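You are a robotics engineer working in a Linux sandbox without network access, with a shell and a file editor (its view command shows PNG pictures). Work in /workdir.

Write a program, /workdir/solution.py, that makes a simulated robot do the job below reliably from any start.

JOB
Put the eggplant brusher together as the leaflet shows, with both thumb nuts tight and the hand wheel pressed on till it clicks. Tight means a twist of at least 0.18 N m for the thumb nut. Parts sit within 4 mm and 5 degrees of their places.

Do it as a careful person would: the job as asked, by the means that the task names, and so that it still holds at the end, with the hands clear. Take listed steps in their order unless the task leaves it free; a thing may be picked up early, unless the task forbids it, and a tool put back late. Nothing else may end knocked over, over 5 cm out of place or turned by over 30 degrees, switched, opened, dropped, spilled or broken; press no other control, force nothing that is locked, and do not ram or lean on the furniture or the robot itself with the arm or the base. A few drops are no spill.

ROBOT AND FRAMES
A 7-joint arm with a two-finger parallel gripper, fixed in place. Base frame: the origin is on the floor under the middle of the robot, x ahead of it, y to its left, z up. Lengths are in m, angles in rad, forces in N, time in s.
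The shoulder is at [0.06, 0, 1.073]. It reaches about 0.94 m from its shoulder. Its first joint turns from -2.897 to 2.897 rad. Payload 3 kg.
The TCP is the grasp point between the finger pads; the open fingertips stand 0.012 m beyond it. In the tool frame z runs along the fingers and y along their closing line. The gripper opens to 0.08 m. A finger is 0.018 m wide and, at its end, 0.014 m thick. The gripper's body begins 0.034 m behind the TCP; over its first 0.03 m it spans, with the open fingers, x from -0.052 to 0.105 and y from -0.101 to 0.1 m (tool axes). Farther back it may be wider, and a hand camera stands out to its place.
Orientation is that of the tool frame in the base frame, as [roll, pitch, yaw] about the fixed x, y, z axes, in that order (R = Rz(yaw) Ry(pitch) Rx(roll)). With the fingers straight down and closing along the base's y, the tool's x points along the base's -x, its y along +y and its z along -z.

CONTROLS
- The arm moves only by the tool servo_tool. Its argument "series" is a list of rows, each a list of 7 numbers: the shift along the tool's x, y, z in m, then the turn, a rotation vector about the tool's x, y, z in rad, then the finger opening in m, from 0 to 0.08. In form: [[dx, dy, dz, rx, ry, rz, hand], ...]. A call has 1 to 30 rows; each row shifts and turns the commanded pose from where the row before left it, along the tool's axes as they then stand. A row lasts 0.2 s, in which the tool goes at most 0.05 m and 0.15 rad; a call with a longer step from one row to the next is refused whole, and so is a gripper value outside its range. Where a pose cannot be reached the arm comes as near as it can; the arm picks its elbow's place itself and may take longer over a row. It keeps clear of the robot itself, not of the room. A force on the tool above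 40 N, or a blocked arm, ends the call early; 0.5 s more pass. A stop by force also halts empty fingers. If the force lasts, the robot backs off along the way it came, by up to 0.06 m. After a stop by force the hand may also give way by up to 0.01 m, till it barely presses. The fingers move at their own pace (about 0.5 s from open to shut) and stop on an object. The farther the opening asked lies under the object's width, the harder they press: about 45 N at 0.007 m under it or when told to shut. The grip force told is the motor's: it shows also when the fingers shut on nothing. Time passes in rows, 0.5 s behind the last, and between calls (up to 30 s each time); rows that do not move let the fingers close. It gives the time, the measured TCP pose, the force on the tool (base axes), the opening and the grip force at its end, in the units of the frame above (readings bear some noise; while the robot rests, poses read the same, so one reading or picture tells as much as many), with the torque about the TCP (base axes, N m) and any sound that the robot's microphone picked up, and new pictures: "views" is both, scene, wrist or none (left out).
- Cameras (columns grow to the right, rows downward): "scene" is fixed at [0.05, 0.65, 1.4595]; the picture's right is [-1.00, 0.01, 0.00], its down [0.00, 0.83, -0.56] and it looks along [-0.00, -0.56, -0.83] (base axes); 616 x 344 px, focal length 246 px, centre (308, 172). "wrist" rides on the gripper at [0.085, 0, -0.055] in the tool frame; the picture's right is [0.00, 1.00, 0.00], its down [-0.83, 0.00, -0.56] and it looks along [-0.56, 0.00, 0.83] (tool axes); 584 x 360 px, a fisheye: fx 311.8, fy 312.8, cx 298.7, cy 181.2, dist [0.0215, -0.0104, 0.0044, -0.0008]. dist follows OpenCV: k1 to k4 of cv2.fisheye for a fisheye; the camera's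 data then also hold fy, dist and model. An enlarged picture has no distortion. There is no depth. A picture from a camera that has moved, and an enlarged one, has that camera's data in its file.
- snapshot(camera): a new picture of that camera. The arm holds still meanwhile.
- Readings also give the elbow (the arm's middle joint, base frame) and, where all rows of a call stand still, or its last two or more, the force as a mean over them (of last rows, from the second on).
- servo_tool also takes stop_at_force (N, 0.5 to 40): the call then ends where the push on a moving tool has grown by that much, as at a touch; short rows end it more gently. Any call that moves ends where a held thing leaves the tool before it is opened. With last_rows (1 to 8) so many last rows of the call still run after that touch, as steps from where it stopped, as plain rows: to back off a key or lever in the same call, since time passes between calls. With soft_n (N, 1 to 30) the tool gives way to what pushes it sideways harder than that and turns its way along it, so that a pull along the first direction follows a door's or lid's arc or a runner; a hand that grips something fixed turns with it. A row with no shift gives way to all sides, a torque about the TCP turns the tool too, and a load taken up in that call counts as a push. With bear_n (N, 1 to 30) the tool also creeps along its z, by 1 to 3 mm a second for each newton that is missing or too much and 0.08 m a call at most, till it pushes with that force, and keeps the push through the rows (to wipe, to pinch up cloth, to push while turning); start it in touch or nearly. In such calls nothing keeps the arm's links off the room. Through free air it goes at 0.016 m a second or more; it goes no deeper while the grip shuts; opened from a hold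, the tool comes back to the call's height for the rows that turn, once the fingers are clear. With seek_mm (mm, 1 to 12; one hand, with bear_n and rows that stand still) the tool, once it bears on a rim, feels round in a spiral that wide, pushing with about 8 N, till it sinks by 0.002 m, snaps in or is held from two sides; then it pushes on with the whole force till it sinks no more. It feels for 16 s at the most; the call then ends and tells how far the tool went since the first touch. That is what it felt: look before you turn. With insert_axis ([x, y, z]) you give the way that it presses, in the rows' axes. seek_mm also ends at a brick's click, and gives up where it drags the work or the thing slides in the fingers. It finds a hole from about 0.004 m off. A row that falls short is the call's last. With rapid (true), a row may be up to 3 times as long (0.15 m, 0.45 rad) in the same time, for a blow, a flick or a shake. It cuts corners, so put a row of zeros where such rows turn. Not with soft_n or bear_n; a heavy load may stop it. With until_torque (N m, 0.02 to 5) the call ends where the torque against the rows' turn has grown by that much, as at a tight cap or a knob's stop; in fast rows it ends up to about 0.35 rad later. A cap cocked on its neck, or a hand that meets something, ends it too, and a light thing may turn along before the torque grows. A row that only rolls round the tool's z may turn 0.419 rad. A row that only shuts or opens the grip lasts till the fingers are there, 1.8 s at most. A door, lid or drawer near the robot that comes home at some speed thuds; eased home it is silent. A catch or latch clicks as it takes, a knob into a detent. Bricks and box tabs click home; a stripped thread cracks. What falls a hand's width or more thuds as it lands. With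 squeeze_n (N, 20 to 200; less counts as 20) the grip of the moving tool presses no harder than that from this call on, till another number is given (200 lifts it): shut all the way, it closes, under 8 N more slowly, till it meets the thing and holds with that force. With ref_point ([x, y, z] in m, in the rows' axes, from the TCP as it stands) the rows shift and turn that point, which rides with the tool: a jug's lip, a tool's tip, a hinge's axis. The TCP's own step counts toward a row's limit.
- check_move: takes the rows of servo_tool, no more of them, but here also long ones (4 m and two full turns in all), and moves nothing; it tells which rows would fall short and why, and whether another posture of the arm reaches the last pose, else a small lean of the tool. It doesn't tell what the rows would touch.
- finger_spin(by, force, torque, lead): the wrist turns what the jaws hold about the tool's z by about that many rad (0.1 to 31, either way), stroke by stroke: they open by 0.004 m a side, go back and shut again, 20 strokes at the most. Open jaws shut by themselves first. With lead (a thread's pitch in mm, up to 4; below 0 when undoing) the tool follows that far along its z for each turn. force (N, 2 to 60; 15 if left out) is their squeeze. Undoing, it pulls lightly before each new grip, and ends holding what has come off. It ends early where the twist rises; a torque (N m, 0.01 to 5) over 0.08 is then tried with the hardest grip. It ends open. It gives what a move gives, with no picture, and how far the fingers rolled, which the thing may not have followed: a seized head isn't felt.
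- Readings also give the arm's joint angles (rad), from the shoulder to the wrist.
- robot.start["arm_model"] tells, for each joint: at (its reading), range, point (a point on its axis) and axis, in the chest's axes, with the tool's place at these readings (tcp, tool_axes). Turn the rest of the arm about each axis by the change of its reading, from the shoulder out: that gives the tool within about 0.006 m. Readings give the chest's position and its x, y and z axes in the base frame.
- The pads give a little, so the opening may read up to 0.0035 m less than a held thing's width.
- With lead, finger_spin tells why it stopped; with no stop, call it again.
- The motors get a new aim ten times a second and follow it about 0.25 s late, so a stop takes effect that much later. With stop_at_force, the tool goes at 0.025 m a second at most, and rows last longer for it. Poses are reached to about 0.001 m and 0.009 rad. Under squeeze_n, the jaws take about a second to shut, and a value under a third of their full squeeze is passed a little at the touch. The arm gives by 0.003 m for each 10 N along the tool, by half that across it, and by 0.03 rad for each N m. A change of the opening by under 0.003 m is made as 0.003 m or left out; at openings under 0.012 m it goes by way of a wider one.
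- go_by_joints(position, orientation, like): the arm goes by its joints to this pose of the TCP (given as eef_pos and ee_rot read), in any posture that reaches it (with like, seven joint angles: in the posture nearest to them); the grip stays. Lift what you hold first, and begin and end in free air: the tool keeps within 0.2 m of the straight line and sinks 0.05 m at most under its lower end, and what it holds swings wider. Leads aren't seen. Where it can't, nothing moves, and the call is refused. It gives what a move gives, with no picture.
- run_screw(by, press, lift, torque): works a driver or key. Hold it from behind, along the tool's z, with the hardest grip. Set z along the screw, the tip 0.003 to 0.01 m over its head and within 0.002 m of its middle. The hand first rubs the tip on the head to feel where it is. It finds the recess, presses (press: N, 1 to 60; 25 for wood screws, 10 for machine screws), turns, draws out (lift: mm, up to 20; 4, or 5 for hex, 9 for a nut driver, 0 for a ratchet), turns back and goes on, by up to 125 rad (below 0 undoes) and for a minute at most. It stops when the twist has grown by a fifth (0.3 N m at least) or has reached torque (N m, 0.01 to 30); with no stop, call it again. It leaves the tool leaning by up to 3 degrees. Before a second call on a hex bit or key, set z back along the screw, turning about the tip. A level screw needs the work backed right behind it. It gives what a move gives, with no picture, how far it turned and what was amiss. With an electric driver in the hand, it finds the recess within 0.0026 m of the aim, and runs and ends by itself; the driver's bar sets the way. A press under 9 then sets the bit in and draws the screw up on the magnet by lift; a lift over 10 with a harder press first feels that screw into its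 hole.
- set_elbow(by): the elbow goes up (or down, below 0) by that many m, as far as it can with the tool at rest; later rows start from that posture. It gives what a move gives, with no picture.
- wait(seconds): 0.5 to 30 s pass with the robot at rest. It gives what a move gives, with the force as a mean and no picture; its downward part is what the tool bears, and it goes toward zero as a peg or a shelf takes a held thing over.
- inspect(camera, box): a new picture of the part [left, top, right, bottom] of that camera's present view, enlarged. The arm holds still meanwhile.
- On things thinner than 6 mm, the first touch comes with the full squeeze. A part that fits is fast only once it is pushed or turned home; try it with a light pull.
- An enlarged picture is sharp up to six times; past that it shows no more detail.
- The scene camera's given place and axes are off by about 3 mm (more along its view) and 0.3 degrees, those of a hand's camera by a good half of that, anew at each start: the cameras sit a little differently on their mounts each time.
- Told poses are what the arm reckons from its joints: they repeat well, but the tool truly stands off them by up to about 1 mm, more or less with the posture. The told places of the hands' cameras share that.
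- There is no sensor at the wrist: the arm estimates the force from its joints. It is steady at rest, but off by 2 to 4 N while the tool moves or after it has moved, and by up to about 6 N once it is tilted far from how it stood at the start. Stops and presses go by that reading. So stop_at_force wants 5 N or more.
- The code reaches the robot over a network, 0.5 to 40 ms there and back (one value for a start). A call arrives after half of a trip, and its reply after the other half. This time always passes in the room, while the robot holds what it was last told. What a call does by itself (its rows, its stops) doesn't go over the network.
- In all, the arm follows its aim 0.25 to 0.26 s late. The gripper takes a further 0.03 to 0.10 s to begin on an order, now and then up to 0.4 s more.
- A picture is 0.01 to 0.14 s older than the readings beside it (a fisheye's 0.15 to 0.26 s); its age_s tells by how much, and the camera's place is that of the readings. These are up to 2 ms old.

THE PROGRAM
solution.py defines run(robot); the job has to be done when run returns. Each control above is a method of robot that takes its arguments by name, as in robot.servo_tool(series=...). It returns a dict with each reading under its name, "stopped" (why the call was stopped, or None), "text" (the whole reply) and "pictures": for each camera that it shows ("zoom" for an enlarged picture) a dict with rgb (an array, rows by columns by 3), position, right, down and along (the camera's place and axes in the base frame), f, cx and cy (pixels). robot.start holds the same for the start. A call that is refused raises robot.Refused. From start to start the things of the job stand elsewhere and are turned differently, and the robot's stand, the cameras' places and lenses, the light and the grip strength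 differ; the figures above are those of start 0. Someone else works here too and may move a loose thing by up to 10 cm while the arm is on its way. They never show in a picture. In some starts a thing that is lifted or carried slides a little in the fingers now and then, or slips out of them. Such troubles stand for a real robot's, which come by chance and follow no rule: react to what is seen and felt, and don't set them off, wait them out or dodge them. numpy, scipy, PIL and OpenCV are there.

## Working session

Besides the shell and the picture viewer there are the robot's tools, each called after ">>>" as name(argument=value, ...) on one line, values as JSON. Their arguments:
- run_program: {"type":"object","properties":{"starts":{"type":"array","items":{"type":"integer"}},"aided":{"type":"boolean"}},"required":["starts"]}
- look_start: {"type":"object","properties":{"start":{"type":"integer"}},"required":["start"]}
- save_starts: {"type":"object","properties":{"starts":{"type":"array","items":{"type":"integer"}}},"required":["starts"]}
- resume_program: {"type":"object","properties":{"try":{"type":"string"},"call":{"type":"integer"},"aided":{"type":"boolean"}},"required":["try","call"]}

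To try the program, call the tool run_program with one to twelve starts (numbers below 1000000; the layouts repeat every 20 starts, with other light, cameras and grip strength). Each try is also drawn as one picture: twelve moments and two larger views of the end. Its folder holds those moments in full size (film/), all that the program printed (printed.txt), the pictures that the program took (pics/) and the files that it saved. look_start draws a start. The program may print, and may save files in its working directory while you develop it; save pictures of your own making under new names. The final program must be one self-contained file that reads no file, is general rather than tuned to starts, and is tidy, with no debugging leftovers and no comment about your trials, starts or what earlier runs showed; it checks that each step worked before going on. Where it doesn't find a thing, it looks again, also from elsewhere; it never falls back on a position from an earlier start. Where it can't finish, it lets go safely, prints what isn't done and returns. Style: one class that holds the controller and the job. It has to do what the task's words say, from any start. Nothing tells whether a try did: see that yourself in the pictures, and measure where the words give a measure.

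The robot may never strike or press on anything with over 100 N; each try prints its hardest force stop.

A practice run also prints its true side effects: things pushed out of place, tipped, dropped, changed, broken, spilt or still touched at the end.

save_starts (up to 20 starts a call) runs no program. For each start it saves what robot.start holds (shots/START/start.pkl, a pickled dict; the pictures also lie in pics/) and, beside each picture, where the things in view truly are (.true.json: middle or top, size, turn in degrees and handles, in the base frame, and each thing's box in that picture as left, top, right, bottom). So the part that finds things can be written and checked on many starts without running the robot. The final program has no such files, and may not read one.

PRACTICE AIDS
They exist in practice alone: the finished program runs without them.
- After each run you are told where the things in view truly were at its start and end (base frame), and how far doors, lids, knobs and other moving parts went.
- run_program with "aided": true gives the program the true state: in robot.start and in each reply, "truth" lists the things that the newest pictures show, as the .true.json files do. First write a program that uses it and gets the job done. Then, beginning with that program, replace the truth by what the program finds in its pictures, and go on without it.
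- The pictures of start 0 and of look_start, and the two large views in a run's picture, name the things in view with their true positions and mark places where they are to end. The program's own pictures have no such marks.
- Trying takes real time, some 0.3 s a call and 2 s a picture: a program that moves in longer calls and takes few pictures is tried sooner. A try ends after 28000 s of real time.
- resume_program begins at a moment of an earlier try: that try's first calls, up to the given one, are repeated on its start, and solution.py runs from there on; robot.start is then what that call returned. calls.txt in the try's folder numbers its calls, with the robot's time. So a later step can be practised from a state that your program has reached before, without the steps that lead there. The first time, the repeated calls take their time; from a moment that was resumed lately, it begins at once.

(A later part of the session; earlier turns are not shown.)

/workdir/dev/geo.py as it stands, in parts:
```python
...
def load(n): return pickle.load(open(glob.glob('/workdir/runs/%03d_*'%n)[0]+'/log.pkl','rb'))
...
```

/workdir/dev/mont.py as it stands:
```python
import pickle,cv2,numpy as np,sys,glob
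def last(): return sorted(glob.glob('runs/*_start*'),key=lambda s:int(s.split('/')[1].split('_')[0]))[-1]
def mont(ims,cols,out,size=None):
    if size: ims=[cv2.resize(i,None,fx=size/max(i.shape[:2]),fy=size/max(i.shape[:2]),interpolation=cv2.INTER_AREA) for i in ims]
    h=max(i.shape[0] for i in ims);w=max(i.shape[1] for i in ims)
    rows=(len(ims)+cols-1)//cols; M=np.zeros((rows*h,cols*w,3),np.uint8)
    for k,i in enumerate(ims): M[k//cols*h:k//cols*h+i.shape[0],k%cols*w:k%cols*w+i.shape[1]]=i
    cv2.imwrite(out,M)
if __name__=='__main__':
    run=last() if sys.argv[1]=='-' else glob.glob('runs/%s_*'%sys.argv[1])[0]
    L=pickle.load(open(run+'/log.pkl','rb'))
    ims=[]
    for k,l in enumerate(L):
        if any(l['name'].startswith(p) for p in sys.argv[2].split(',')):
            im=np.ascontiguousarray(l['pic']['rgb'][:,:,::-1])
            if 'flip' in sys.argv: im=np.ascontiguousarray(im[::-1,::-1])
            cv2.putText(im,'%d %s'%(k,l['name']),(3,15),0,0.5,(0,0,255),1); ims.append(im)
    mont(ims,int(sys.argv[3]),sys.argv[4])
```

>>> run_program(starts=[101,103,106,108,109,111,112,114,115,117], aided=true)

```text
start 101: the program ran to its end; ended at 24 s after 25 calls; force stops 0; side effects: none; picture: runs/011_start101/film.png
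truly, at the start (base frame, m): brusher frame middle [0.695, 0.426, 0.791], turned -53.0 degrees; dirt pan middle [0.835, 0.281, 0.751], turned 63.0 degrees; drive brush middle [0.504, 0.562, 0.769], turned -62.0 degrees; short brush middle [0.522, 0.495, 0.769], turned -62.0 degrees; bearing keeper middle [0.527, 0.335, 0.758], turned 144.0 degrees; bearing keeper middle [0.432, 0.401, 0.75], turned -135.0 degrees; splash guard middle [0.678, 0.234, 0.79], turned -42.0 degrees; thumb nut middle [0.529, 0.191, 0.748], turned 116.0 degrees; thumb nut middle [0.618, 0.225, 0.756], turned 143.0 degrees; hand wheel middle [0.736, 0.137, 0.775], turned -132.0 degrees; fittings board middle [0.641, 0.226, 0.752], turned -42.0 degrees
truly, at the end (base frame, m): brusher frame middle [0.695, 0.426, 0.791], turned -53.0 degrees; dirt pan middle [0.835, 0.281, 0.751], turned 63.0 degrees; drive brush middle [0.504, 0.562, 0.769], turned -62.0 degrees; short brush middle [0.522, 0.495, 0.769], turned -62.0 degrees; bearing keeper middle [0.527, 0.335, 0.758], turned 144.0 degrees; bearing keeper middle [0.432, 0.401, 0.75], turned -135.0 degrees; splash guard middle [0.678, 0.234, 0.79], turned -42.0 degrees; thumb nut middle [0.529, 0.191, 0.748], turned 116.0 degrees; thumb nut middle [0.618, 0.225, 0.756], turned 143.0 degrees; hand wheel middle [0.736, 0.137, 0.775], turned -132.0 degrees; fittings board middle [0.641, 0.226, 0.752], turned -42.0 degrees
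truly, parts that move: brown mailer right inner wall turns from 90 (shut) to 0 (open) degrees: -0 at the start, -0 to -0 on the way, -0 at the end; brown mailer right wall top turns from 90 (shut) to 0 (open) degrees: -0 at the start, -0 to -0 on the way, -0 at the end

start 103: the program ran to its end; ended at 28 s after 27 calls; force stops 0; side effects: none; picture: runs/011_start103/film.png
truly, at the start (base frame, m): brusher frame middle [0.619, 0.47, 0.791], turned -138.0 degrees; dirt pan middle [0.733, 0.365, 0.751], turned -132.0 degrees; drive brush middle [0.402, 0.678, 0.769], turned -33.0 degrees; short brush middle [0.45, 0.628, 0.769], turned -33.0 degrees; bearing keeper middle [0.392, 0.426, 0.758], turned -20.0 degrees; bearing keeper middle [0.331, 0.531, 0.75], turned 30.0 degrees; splash guard middle [0.533, 0.338, 0.79], turned -49.0 degrees; thumb nut middle [0.562, 0.568, 0.748], turned -136.0 degrees; thumb nut middle [0.51, 0.249, 0.756], turned -177.0 degrees; hand wheel middle [0.578, 0.234, 0.775], turned -139.0 degrees; seed packet middle [0.22, 0.65, 0.749], turned -41.0 degrees; brown mailer right inner wall middle [0.176, 0.729, 0.741], turned to -0.0 degrees (shut 90.0, open 0.0); roller rest middle [0.421, 0.647, 0.747], turned -33.0 degrees; seed packet middle [0.312, 0.742, 0.749], turned -48.0 degrees; brown mailer right wall top middle [0.153, 0.752, 0.741], turned to -0.0 degrees (shut 90.0, open 0.0); brown mailer right front ear middle [0.065, 0.73, 0.741], turned to -0.0 degrees (shut 90.0, open 0.0)
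truly, at the end (base frame, m): brusher frame middle [0.619, 0.47, 0.791], turned -138.0 degrees; dirt pan middle [0.733, 0.365, 0.751], turned -132.0 degrees; drive brush middle [0.402, 0.678, 0.769], turned -33.0 degrees; short brush middle [0.45, 0.628, 0.769], turned -33.0 degrees; bearing keeper middle [0.392, 0.426, 0.758], turned -20.0 degrees; bearing keeper middle [0.331, 0.531, 0.75], turned 30.0 degrees; splash guard middle [0.533, 0.338, 0.79], turned -49.0 degrees; thumb nut middle [0.562, 0.568, 0.748], turned -136.0 degrees; thumb nut middle [0.51, 0.249, 0.756], turned -177.0 degrees; hand wheel middle [0.578, 0.234, 0.775], turned -139.0 degrees; fittings board middle [0.495, 0.334, 0.752], turned -49.0 degrees
truly, parts that move: brown mailer right inner wall turns from 90 (shut) to 0 (open) degrees: -0 at the start, -0 to -0 on the way, -0 at the end; brown mailer right wall top turns from 90 (shut) to 0 (open) degrees: -0 at the start, -0 to -0 on the way, -0 at the end; brown mailer right front ear turns from 90 (shut) to 0 (open) degrees: -0 at the start, -0 to -0 on the way, -0 at the end

start 106: the program ran to its end; ended at 30 s after 27 calls; force stops 0; side effects: none; picture: runs/011_start106/film.png
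truly, at the start (base frame, m): brusher frame middle [0.435, -0.549, 0.791], turned -134.0 degrees; dirt pan middle [0.278, -0.684, 0.751], turned -49.0 degrees; drive brush middle [0.536, -0.355, 0.769], turned -136.0 degrees; short brush middle [0.476, -0.391, 0.769], turned -136.0 degrees; bearing keeper middle [0.228, -0.386, 0.758], turned 141.0 degrees; bearing keeper middle [0.536, -0.27, 0.75], turned -135.0 degrees; splash guard middle [0.205, -0.486, 0.79], turned -135.0 degrees; thumb nut middle [0.406, -0.252, 0.748], turned 129.0 degrees; thumb nut middle [0.22, -0.554, 0.748], turned 31.0 degrees; hand wheel middle [0.105, -0.538, 0.775], turned 135.0 degrees; fittings board middle [0.199, -0.449, 0.752], turned -135.0 degrees
truly, at the end (base frame, m): brusher frame middle [0.435, -0.549, 0.791], turned -134.0 degrees; dirt pan middle [0.278, -0.684, 0.751], turned -49.0 degrees; drive brush middle [0.536, -0.355, 0.769], turned -136.0 degrees; short brush middle [0.476, -0.391, 0.769], turned -136.0 degrees; bearing keeper middle [0.228, -0.386, 0.758], turned 141.0 degrees; bearing keeper middle [0.536, -0.27, 0.75], turned -135.0 degrees; splash guard middle [0.205, -0.486, 0.79], turned -135.0 degrees; thumb nut middle [0.406, -0.252, 0.748], turned 129.0 degrees; thumb nut middle [0.22, -0.554, 0.748], turned 31.0 degrees; hand wheel middle [0.105, -0.538, 0.775], turned 135.0 degrees; fittings board middle [0.199, -0.449, 0.752], turned -135.0 degrees
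truly, parts that move: brown mailer right inner wall turns from 90 (shut) to 0 (open) degrees: -0 at the start, -0 to -0 on the way, -0 at the end; brown mailer right wall top turns from 90 (shut) to 0 (open) degrees: -0 at the start, -0 to -0 on the way, -0 at the end; brown mailer right outer wall turns from 90 (shut) to 0 (open) degrees: -0 at the start, -0 to -0 on the way, -0 at the end

start 108: the program ran to its end; ended at 30 s after 27 calls; force stops 0; side effects: none; picture: runs/011_start108/film.png
truly, at the start (base frame, m): brusher frame middle [0.605, 0.487, 0.791], turned -51.0 degrees; dirt pan middle [0.754, 0.364, 0.751], turned 56.0 degrees; drive brush middle [0.431, 0.673, 0.769], turned -43.0 degrees; short brush middle [0.471, 0.616, 0.769], turned -43.0 degrees; bearing keeper middle [0.517, 0.239, 0.754], turned 80.0 degrees; bearing keeper middle [0.346, 0.546, 0.75], turned 22.0 degrees; splash guard middle [0.576, 0.284, 0.79], turned -47.0 degrees; thumb nut middle [0.592, 0.341, 0.748], turned 29.0 degrees; thumb nut middle [0.354, 0.37, 0.748], turned -127.0 degrees; hand wheel middle [0.624, 0.181, 0.775], turned -137.0 degrees; fittings board middle [0.538, 0.279, 0.752], turned -47.0 degrees
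truly, at the end (base frame, m): brusher frame middle [0.605, 0.487, 0.791], turned -51.0 degrees; dirt pan middle [0.754, 0.364, 0.751], turned 56.0 degrees; drive brush middle [0.431, 0.673, 0.769], turned -43.0 degrees; short brush middle [0.471, 0.616, 0.769], turned -43.0 degrees; bearing keeper middle [0.517, 0.239, 0.754], turned 80.0 degrees; bearing keeper middle [0.346, 0.546, 0.75], turned 22.0 degrees; splash guard middle [0.576, 0.284, 0.79], turned -47.0 degrees; thumb nut middle [0.592, 0.341, 0.748], turned 29.0 degrees; thumb nut middle [0.354, 0.37, 0.748], turned -127.0 degrees; hand wheel middle [0.624, 0.181, 0.775], turned -137.0 degrees; fittings board middle [0.538, 0.279, 0.752], turned -47.0 degrees
truly, parts that move: brown mailer right inner wall turns from 90 (shut) to 0 (open) degrees: -0 at the start, -0 to -0 on the way, -0 at the end

start 109: the program ran to its end; ended at 25 s after 27 calls; force stops 0; side effects: none; picture: runs/011_start109/film.png
truly, at the start (base frame, m): brusher frame middle [0.592, 0.4, 0.791], turned 126.0 degrees; dirt pan middle [0.737, 0.248, 0.751], turned 47.0 degrees; drive brush middle [0.421, 0.548, 0.769], turned -41.0 degrees; short brush middle [0.462, 0.492, 0.769], turned -41.0 degrees; bearing keeper middle [0.447, 0.292, 0.758], turned 46.0 degrees; bearing keeper middle [0.483, 0.329, 0.758], turned 46.0 degrees; splash guard middle [0.585, 0.241, 0.79], turned -44.0 degrees; thumb nut middle [0.321, 0.381, 0.748], turned 144.0 degrees; thumb nut middle [0.591, 0.181, 0.756], turned 172.0 degrees; hand wheel middle [0.638, 0.141, 0.775], turned -134.0 degrees; fittings board middle [0.547, 0.234, 0.752], turned -44.0 degrees
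truly, at the end (base frame, m): brusher frame middle [0.592, 0.4, 0.791], turned 126.0 degrees; dirt pan middle [0.737, 0.248, 0.751], turned 47.0 degrees; drive brush middle [0.421, 0.548, 0.769], turned -41.0 degrees; short brush middle [0.462, 0.492, 0.769], turned -41.0 degrees; bearing keeper middle [0.447, 0.292, 0.758], turned 46.0 degrees; bearing keeper middle [0.483, 0.329, 0.758], turned 46.0 degrees; splash guard middle [0.585, 0.241, 0.79], turned -44.0 degrees; thumb nut middle [0.321, 0.381, 0.748], turned 144.0 degrees; thumb nut middle [0.591, 0.181, 0.756], turned 172.0 degrees; hand wheel middle [0.638, 0.141, 0.775], turned -134.0 degrees; fittings board middle [0.547, 0.234, 0.752], turned -44.0 degrees
truly, parts that move: brown mailer right inner wall turns from 90 (shut) to 0 (open) degrees: -0 at the start, -0 to -0 on the way, -0 at the end; brown mailer right wall top turns from 90 (shut) to 0 (open) degrees: -0 at the start, -0 to -0 on the way, -0 at the end

start 111: the program ran to its end; ended at 28 s after 27 calls; force stops 0; side effects: none; picture: runs/011_start111/film.png
truly, at the start (base frame, m): brusher frame middle [0.637, 0.353, 0.791], turned -55.0 degrees; dirt pan middle [0.804, 0.259, 0.751], turned -145.0 degrees; drive brush middle [0.468, 0.564, 0.769], turned -41.0 degrees; short brush middle [0.509, 0.507, 0.769], turned -41.0 degrees; bearing keeper middle [0.384, 0.424, 0.75], turned 54.0 degrees; bearing keeper middle [0.498, 0.311, 0.758], turned 55.0 degrees; splash guard middle [0.605, 0.195, 0.79], turned -45.0 degrees; thumb nut middle [0.701, 0.2, 0.748], turned -67.0 degrees; thumb nut middle [0.568, 0.109, 0.749], turned -108.0 degrees; hand wheel middle [0.657, 0.094, 0.775],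 turned -135.0 degrees; fittings board middle [0.568, 0.189, 0.752], turned -45.0 degrees; seed packet middle [0.291, 0.508, 0.749], turned -41.0 degrees; roller rest middle [0.483, 0.53, 0.747], turned -41.0 degrees
truly, at the end (base frame, m): brusher frame middle [0.637, 0.353, 0.791], turned -55.0 degrees; dirt pan middle [0.804, 0.259, 0.751], turned -145.0 degrees; drive brush middle [0.468, 0.564, 0.769], turned -41.0 degrees; short brush middle [0.509, 0.507, 0.769], turned -41.0 degrees; bearing keeper middle [0.384, 0.424, 0.75], turned 54.0 degrees; bearing keeper middle [0.498, 0.311, 0.758], turned 55.0 degrees; splash guard middle [0.605, 0.195, 0.79], turned -45.0 degrees; thumb nut middle [0.701, 0.2, 0.748], turned -67.0 degrees; thumb nut middle [0.568, 0.109, 0.749], turned -108.0 degrees; hand wheel middle [0.657, 0.094, 0.775], turned -135.0 degrees; fittings board middle [0.568, 0.189, 0.752], turned -45.0 degrees
truly, parts that move: brown mailer right inner wall turns from 90 (shut) to 0 (open) degrees: -0 at the start, -0 to -0 on the way, -0 at the end; brown mailer right wall top turns from 90 (shut) to 0 (open) degrees: -0 at the start, -0 to -0 on the way, -0 at the end

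start 112: the program ran to its end; ended at 25 s after 25 calls; force stops 0; side effects: none; picture: runs/011_start112/film.png
truly, at the start (base frame, m): brusher frame middle [0.709, 0.395, 0.791], turned -43.0 degrees; dirt pan middle [0.835, 0.253, 0.751], turned 45.0 degrees; drive brush middle [0.481, 0.563, 0.769], turned -57.0 degrees; short brush middle [0.505, 0.498, 0.769], turned -57.0 degrees; bearing keeper middle [0.529, 0.25, 0.758], turned 22.0 degrees; bearing keeper middle [0.416, 0.371, 0.75], turned -85.0 degrees; splash guard middle [0.639, 0.212, 0.79], turned -42.0 degrees; thumb nut middle [0.498, 0.345, 0.752], turned -133.0 degrees; thumb nut middle [0.693, 0.235, 0.748], turned -116.0 degrees; hand wheel middle [0.696, 0.114, 0.775], turned -132.0 degrees; fittings board middle [0.602, 0.204, 0.752], turned -42.0 degrees
truly, at the end (base frame, m): brusher frame middle [0.709, 0.395, 0.791], turned -43.0 degrees; dirt pan middle [0.835, 0.253, 0.751], turned 45.0 degrees; drive brush middle [0.481, 0.563, 0.769], turned -57.0 degrees; short brush middle [0.505, 0.498, 0.769], turned -57.0 degrees; bearing keeper middle [0.529, 0.25, 0.758], turned 22.0 degrees; bearing keeper middle [0.416, 0.371, 0.75], turned -85.0 degrees; splash guard middle [0.639, 0.212, 0.79], turned -42.0 degrees; thumb nut middle [0.498, 0.345, 0.752], turned -133.0 degrees; thumb nut middle [0.693, 0.235, 0.748], turned -116.0 degrees; hand wheel middle [0.696, 0.114, 0.775], turned -132.0 degrees; fittings board middle [0.602, 0.204, 0.752], turned -42.0 degrees
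truly, parts that move: brown mailer right inner wall turns from 90 (shut) to 0 (open) degrees: -0 at the start, -0 to -0 on the way, -0 at the end; brown mailer right wall top turns from 90 (shut) to 0 (open) degrees: -0 at the start, -0 to -0 on the way, -0 at the end

start 114: the program ran to its end; ended at 25 s after 27 calls; force stops 0; side effects: none; picture: runs/011_start114/film.png
truly, at the start (base frame, m): brusher frame middle [0.579, 0.355, 0.791], turned -132.0 degrees; dirt pan middle [0.698, 0.218, 0.751], turned -119.0 degrees; drive brush middle [0.382, 0.5, 0.769], turned -33.0 degrees; short brush middle [0.431, 0.45, 0.769], turned -33.0 degrees; bearing keeper middle [0.365, 0.273, 0.754], turned -129.0 degrees; bearing keeper middle [0.442, 0.286, 0.758], turned 44.0 degrees; splash guard middle [0.541, 0.196, 0.79], turned -46.0 degrees; thumb nut middle [0.42, 0.188, 0.748], turned 27.0 degrees; thumb nut middle [0.471, 0.206, 0.756], turned 131.0 degrees; hand wheel middle [0.591, 0.094, 0.775], turned -136.0 degrees; fittings board middle [0.503, 0.19, 0.752], turned -46.0 degrees; roller rest middle [0.402, 0.469, 0.747], turned -33.0 degrees; brusher leaflet middle [0.779, 0.531, 0.873], turned -60.0 degrees
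truly, at the end (base frame, m): brusher frame middle [0.579, 0.355, 0.791], turned -132.0 degrees; dirt pan middle [0.698, 0.218, 0.751], turned -119.0 degrees; drive brush middle [0.382, 0.5, 0.769], turned -33.0 degrees; short brush middle [0.431, 0.45, 0.769], turned -33.0 degrees; bearing keeper middle [0.365, 0.273, 0.754], turned -129.0 degrees; bearing keeper middle [0.442, 0.286, 0.758], turned 44.0 degrees; splash guard middle [0.541, 0.196, 0.79], turned -46.0 degrees; thumb nut middle [0.42, 0.188, 0.748], turned 27.0 degrees; thumb nut middle [0.471, 0.206, 0.756], turned 131.0 degrees; hand wheel middle [0.591, 0.094, 0.775], turned -136.0 degrees; fittings board middle [0.503, 0.19, 0.752], turned -46.0 degrees
truly, parts that move: brown mailer right inner wall turns from 90 (shut) to 0 (open) degrees: -0 at the start, -0 to -0 on the way, -0 at the end; brown mailer right wall top turns from 90 (shut) to 0 (open) degrees: -0 at the start, -0 to -0 on the way, -0 at the end

start 115: the program ran to its end; ended at 28 s after 27 calls; force stops 0; side effects: none; picture: runs/011_start115/film.png
truly, at the start (base frame, m): brusher frame middle [0.525, 0.411, 0.791], turned -49.0 degrees; dirt pan middle [0.69, 0.288, 0.751], turned -52.0 degrees; drive brush middle [0.338, 0.556, 0.769], turned -38.0 degrees; short brush middle [0.382, 0.502, 0.769], turned -38.0 degrees; bearing keeper middle [0.404, 0.351, 0.754], turned 29.0 degrees; bearing keeper middle [0.261, 0.414, 0.75], turned -138.0 degrees; splash guard middle [0.499, 0.231, 0.79], turned -45.0 degrees; thumb nut middle [0.606, 0.122, 0.749], turned -95.0 degrees; thumb nut middle [0.435, 0.244, 0.756], turned 169.0 degrees; hand wheel middle [0.551, 0.129, 0.775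], turned -135.0 degrees; fittings board middle [0.462, 0.224, 0.752], turned -45.0 degrees
truly, at the end (base frame, m): brusher frame middle [0.525, 0.411, 0.791], turned -49.0 degrees; dirt pan middle [0.69, 0.288, 0.751], turned -52.0 degrees; drive brush middle [0.338, 0.556, 0.769], turned -38.0 degrees; short brush middle [0.382, 0.502, 0.769], turned -38.0 degrees; bearing keeper middle [0.404, 0.351, 0.754], turned 29.0 degrees; bearing keeper middle [0.261, 0.414, 0.75], turned -138.0 degrees; splash guard middle [0.499, 0.231, 0.79], turned -45.0 degrees; thumb nut middle [0.606, 0.122, 0.749], turned -95.0 degrees; thumb nut middle [0.435, 0.244, 0.756], turned 169.0 degrees; hand wheel middle [0.551, 0.129, 0.775], turned -135.0 degrees; fittings board middle [0.462, 0.224, 0.752], turned -45.0 degrees
truly, parts that move: brown mailer right inner wall turns from 90 (shut) to 0 (open) degrees: -0 at the start, -0 to -0 on the way, -0 at the end; brown mailer right wall top turns from 90 (shut) to 0 (open) degrees: -0 at the start, -0 to -0 on the way, -0 at the end

start 117: the program ran to its end; ended at 28 s after 27 calls; force stops 0; side effects: none; picture: runs/011_start117/film.png
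truly, at the start (base frame, m): brusher frame middle [0.537, 0.549, 0.791], turned -43.0 degrees; dirt pan middle [0.707, 0.447, 0.751], turned -37.0 degrees; drive brush middle [0.349, 0.729, 0.769], turned -49.0 degrees; short brush middle [0.381, 0.667, 0.769], turned -49.0 degrees; bearing keeper middle [0.291, 0.544, 0.75], turned 23.0 degrees; bearing keeper middle [0.398, 0.473, 0.758], turned 44.0 degrees; splash guard middle [0.496, 0.382, 0.79], turned -46.0 degrees; thumb nut middle [0.333, 0.368, 0.748], turned -72.0 degrees; thumb nut middle [0.607, 0.389, 0.748], turned -116.0 degrees; hand wheel middle [0.547, 0.28, 0.775], turned -136.0 degrees; fittings board middle [0.459, 0.376, 0.752], turned -46.0 degrees; seed packet middle [0.185, 0.685, 0.749], turned -41.0 degrees; roller rest middle [0.359, 0.693, 0.747], turned -49.0 degrees
truly, at the end (base frame, m): brusher frame middle [0.537, 0.549, 0.791], turned -43.0 degrees; dirt pan middle [0.707, 0.447, 0.751], turned -37.0 degrees; drive brush middle [0.349, 0.729, 0.769], turned -49.0 degrees; short brush middle [0.381, 0.667, 0.769], turned -49.0 degrees; bearing keeper middle [0.291, 0.544, 0.75], turned 23.0 degrees; bearing keeper middle [0.398, 0.473, 0.758], turned 44.0 degrees; splash guard middle [0.496, 0.382, 0.79], turned -46.0 degrees; thumb nut middle [0.333, 0.368, 0.748], turned -72.0 degrees; thumb nut middle [0.607, 0.389, 0.748], turned -116.0 degrees; hand wheel middle [0.547, 0.28, 0.775], turned -136.0 degrees; fittings board middle [0.459, 0.376, 0.752], turned -46.0 degrees
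truly, parts that move: brown mailer right inner wall turns from 90 (shut) to 0 (open) degrees: -0 at the start, -0 to -0 on the way, -0 at the end; brown mailer right wall top turns from 90 (shut) to 0 (open) degrees: -0 at the start, -0 to -0 on the way, -0 at the end
```

```bash
cd /workdir; cat > dev/m6.py <<'E'
from geo import *
from mont import mont
ims=[]
for n in range(11,21):
    L=load(n); ims+=[l['pic']['rgb'][:,:,::-1] for l in L if l['name'] in('wide','tile')]
mont(ims,6,'v/a.png',330)
E
python3 dev/m6.py
```

```text
Traceback (most recent call last):
  File "/workdir/dev/m6.py", line 5, in <module>
    L=load(n); ims+=[l['pic']['rgb'][:,:,::-1] for l in L if l['name'] in('wide','tile')]
  File "/workdir/dev/geo.py", line 3, in load
    def load(n): return pickle.load(open(glob.glob('/workdir/runs/%03d_*'%n)[0]+'/log.pkl','rb'))
                                         ~~~~~~~~~~~~~~~~~~~~~~~~~~~~~~~~~~~^^^
IndexError: list index out of range
```

View /workdir/v/a.png

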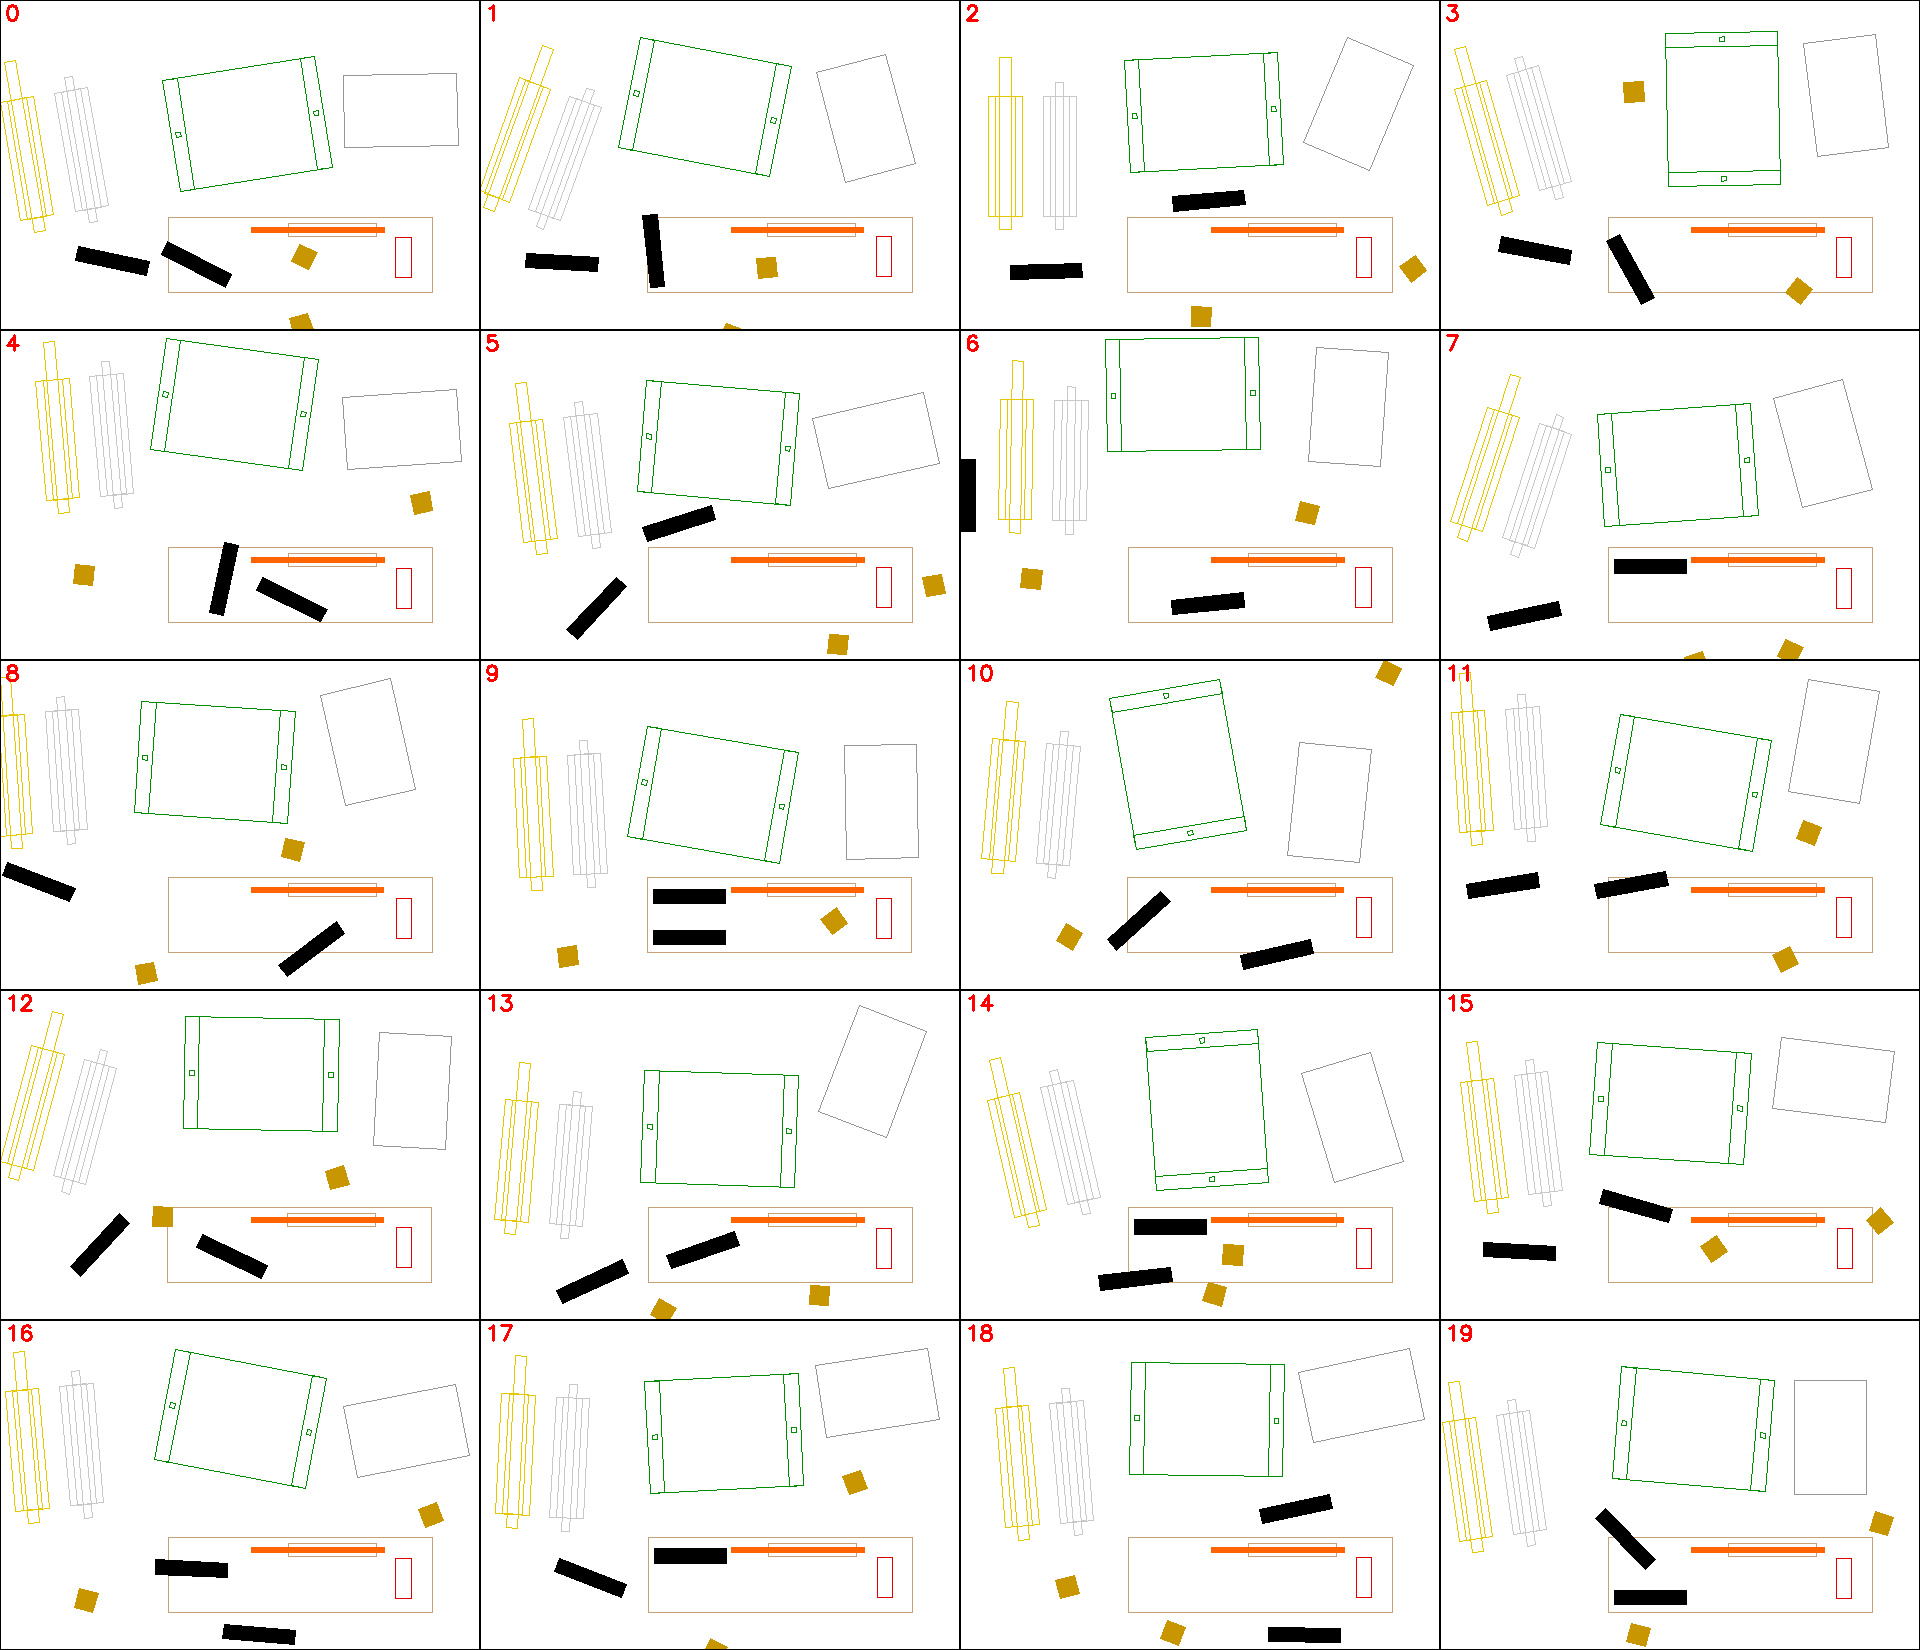

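```bash
cd /workdir; ls; ls dev; wc -l dev/*.py; cat dev/base.py
```

```text
dev
pics
runs
shots
solution.py
start0
v
base.py
e1.py
feas.py
geo.py
lay.py
m1.py
m2.py
m3.py
m4.py
m5.py
m6.py
mont.py
plot.py
sheet.py
vis.py
   87 dev/base.py
   23 dev/e1.py
   80 dev/feas.py
   28 dev/geo.py
   13 dev/lay.py
   14 dev/m1.py
   10 dev/m2.py
   13 dev/m3.py
   26 dev/m4.py
   22 dev/m5.py
    6 dev/m6.py
   18 dev/mont.py
   13 dev/plot.py
   21 dev/sheet.py
  115 dev/vis.py
  489 total
import numpy as np, cv2, pickle
from scipy.spatial.transform import Rotation as Rot

def down(psi, pitch=0.0):
    """fingers down, camera looking along heading psi; pitch>0 swings the fingers forward"""
    R = np.array([[-1,0,0],[0,1,0],[0,0,-1.]])
    return Rot.from_euler('z',psi).as_matrix() @ Rot.from_euler('y',-pitch).as_matrix() @ R

class B:
    def __init__(s, robot):
        s.r=robot; s.last=robot.start; s.grip=min(0.08,s.last['finger_gap']); s.n=0; s.log=[]
    def pose(s):
        return np.array(s.last['eef_pos'],float), Rot.from_euler('xyz',s.last['ee_rot']).as_matrix()
    def rows(s,p,R,step=0.045,turn=0.14,grip=None):
        p0,R0=s.pose(); 
        if R is None: R=R0
        if grip is not None: s.grip=grip
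        rv=Rot.from_matrix(R0.T@R).as_rotvec()
        n=max(1,int(np.ceil(max(np.linalg.norm(p-p0)/step,np.linalg.norm(rv)/turn))))
        rows=[]
        for i in range(n):
            Ri=R0@Rot.from_rotvec(rv*i/n).as_matrix()
            rows.append([*(Ri.T@(p-p0)/n),*(rv/n),s.grip])
        return [[float(x) for x in r] for r in rows]
    def move(s,p,R=None,step=0.045,grip=None,**kw):
        rows=s.rows(np.array(p,float),R,step,grip=grip)
        for i in range(0,len(rows),30):
            s.last=s.r.servo_tool(series=rows[i:i+30],**kw)
            if s.last['stopped']: print('STOP',s.last['stopped']); break
        return s.last
    def hand(s,g,n=4,**kw):
        s.grip=g; s.last=s.r.servo_tool(series=[[0,0,0,0,0,0,g]]*n,**kw); return s.last
    def keep(s,name,pic,res):
        s.log.append(dict(name=name,pic=pic,truth=res.get('truth'),pos=s.last['eef_pos'],rot=s.last['ee_rot']))
    def snap(s,name,cam='wrist'):
        r=s.r.snapshot(camera=cam); s.keep(name,r['pictures'][cam],r); return r
    def zoom(s,name,box,cam='wrist'):
        r=s.r.inspect(camera=cam,box=[int(b) for b in box]); s.keep(name,r['pictures']['zoom'],r); return r
    def save(s):
        pickle.dump(s.log,open('log.pkl','wb'))
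    def cam(s):
        p,R=s.pose(); return p+R@np.array([0.085,0,-0.055]), R@np.array([[0,1,0],[-0.8265,0,-0.5629],[-0.5629,0,0.8265]]).T
    def px(s,X):
        c,M=s.cam(); v=(np.array(X)-c)@M; r=np.hypot(v[0],v[1]); th=np.arctan2(r,v[2])
        td=th*(1+0.0215*th**2-0.0104*th**4+0.0044*th**6)
        return np.array([298.7+311.8*td*v[0]/r,181.2+312.8*td*v[1]/r])
    def zat(s,name,X,half):
        u=s.px(X); d=np.linalg.norm(np.array(X)-s.cam()[0]); h=max(half/d*312,20)
        return s.zoom(name,[max(0,u[0]-h),max(0,u[1]-h),min(584,u[0]+h),min(360,u[1]+h)])
    def view(s,X,psi,elev,dist,off=0.0):
        """camera at dist from X, looking at it with heading psi and elevation (rad below the horizon); off: target this far above the picture's middle"""
        pitch=(np.radians(55.74)+off)-elev
        R=down(psi,pitch)
        d=np.array([np.cos(psi)*np.cos(elev),np.sin(psi)*np.cos(elev),-np.sin(elev)])
        c=np.array(X)-d*dist
        s.move(c-R@np.array([0.085,0,-0.055]),R); s.last=s.r.wait(seconds=0.6)
        return s.last
    def fk(s,q):
        m=s.r.start['arm_model']; T=np.eye(4); ax=[]; pts=[]
        for i in range(7):
            a=np.array(m['axis'][i]); a=a/np.linalg.norm(a); p=np.array(m['point'][i])
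            ax.append(T[:3,:3]@a); pts.append(T[:3,:3]@p+T[:3,3])
            E=np.eye(4); E[:3,:3]=Rot.from_rotvec(a*(q[i]-m['at'][i])).as_matrix(); E[:3,3]=p-E[:3,:3]@p; T=T@E
        c=np.array(s.r.start['chest position'])
        return T[:3,:3]@np.array(m['tcp'])+T[:3,3]+c, T[:3,:3]@np.array(m['tool_axes']).T, np.array(ax), np.array(pts)+c
    def ik(s,p,R):
        q1=np.arctan2(p[1],p[0]-0.06); f=-R[:,0]+R[:,2]; psi=np.arctan2(R[0,1]*-1,R[1,1])
        q7=(q1-psi+0.785+np.pi)%(2*np.pi)-np.pi-0.785
        q=np.array([q1,0.3,0,1.8,0,1.1,q7]); rg=np.array(s.r.start['arm_model']['range'])
        for it in range(60):
            P,M,ax,pts=s.fk(q); e=np.r_[p-P,Rot.from_matrix(R@M.T).as_rotvec()*0.3]
            J=np.vstack([np.cross(ax,P-pts).T,ax.T*0.3]); J[:,2]=0
            d=np.linalg.solve(J.T@J+1e-4*np.eye(7),J.T@e); q=np.clip(q+d*min(1,0.4/(np.abs(d).max()+1e-9)),rg[:,0],rg[:,1])
        return q,np.linalg.norm(e)
    def jump(s,p,R):
        q,e=s.ik(np.array(p,float),R)
        s.last=s.r.go_by_joints(position=[float(x) for x in p],orientation=[float(x) for x in Rot.from_matrix(R).as_euler('xyz')],like=[float(x) for x in q])
        pass
    def view(s,X,psi,elev,dist,off=0.0):
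        pitch=(np.radians(55.74)+off)-elev
        R=down(psi,pitch)
        d=np.array([np.cos(psi)*np.cos(elev),np.sin(psi)*np.cos(elev),-np.sin(elev)])
        p=np.array(X)-d*dist-R@np.array([0.085,0,-0.055])
        s.move(s.pose()[0]*[1,1,0]+[0,0,max(1.0,s.pose()[0][2])])
        s.jump([p[0],p[1],max(1.0,p[2])],R)
        s.move(p,R); s.last=s.r.wait(seconds=0.6)
        return s.last
```

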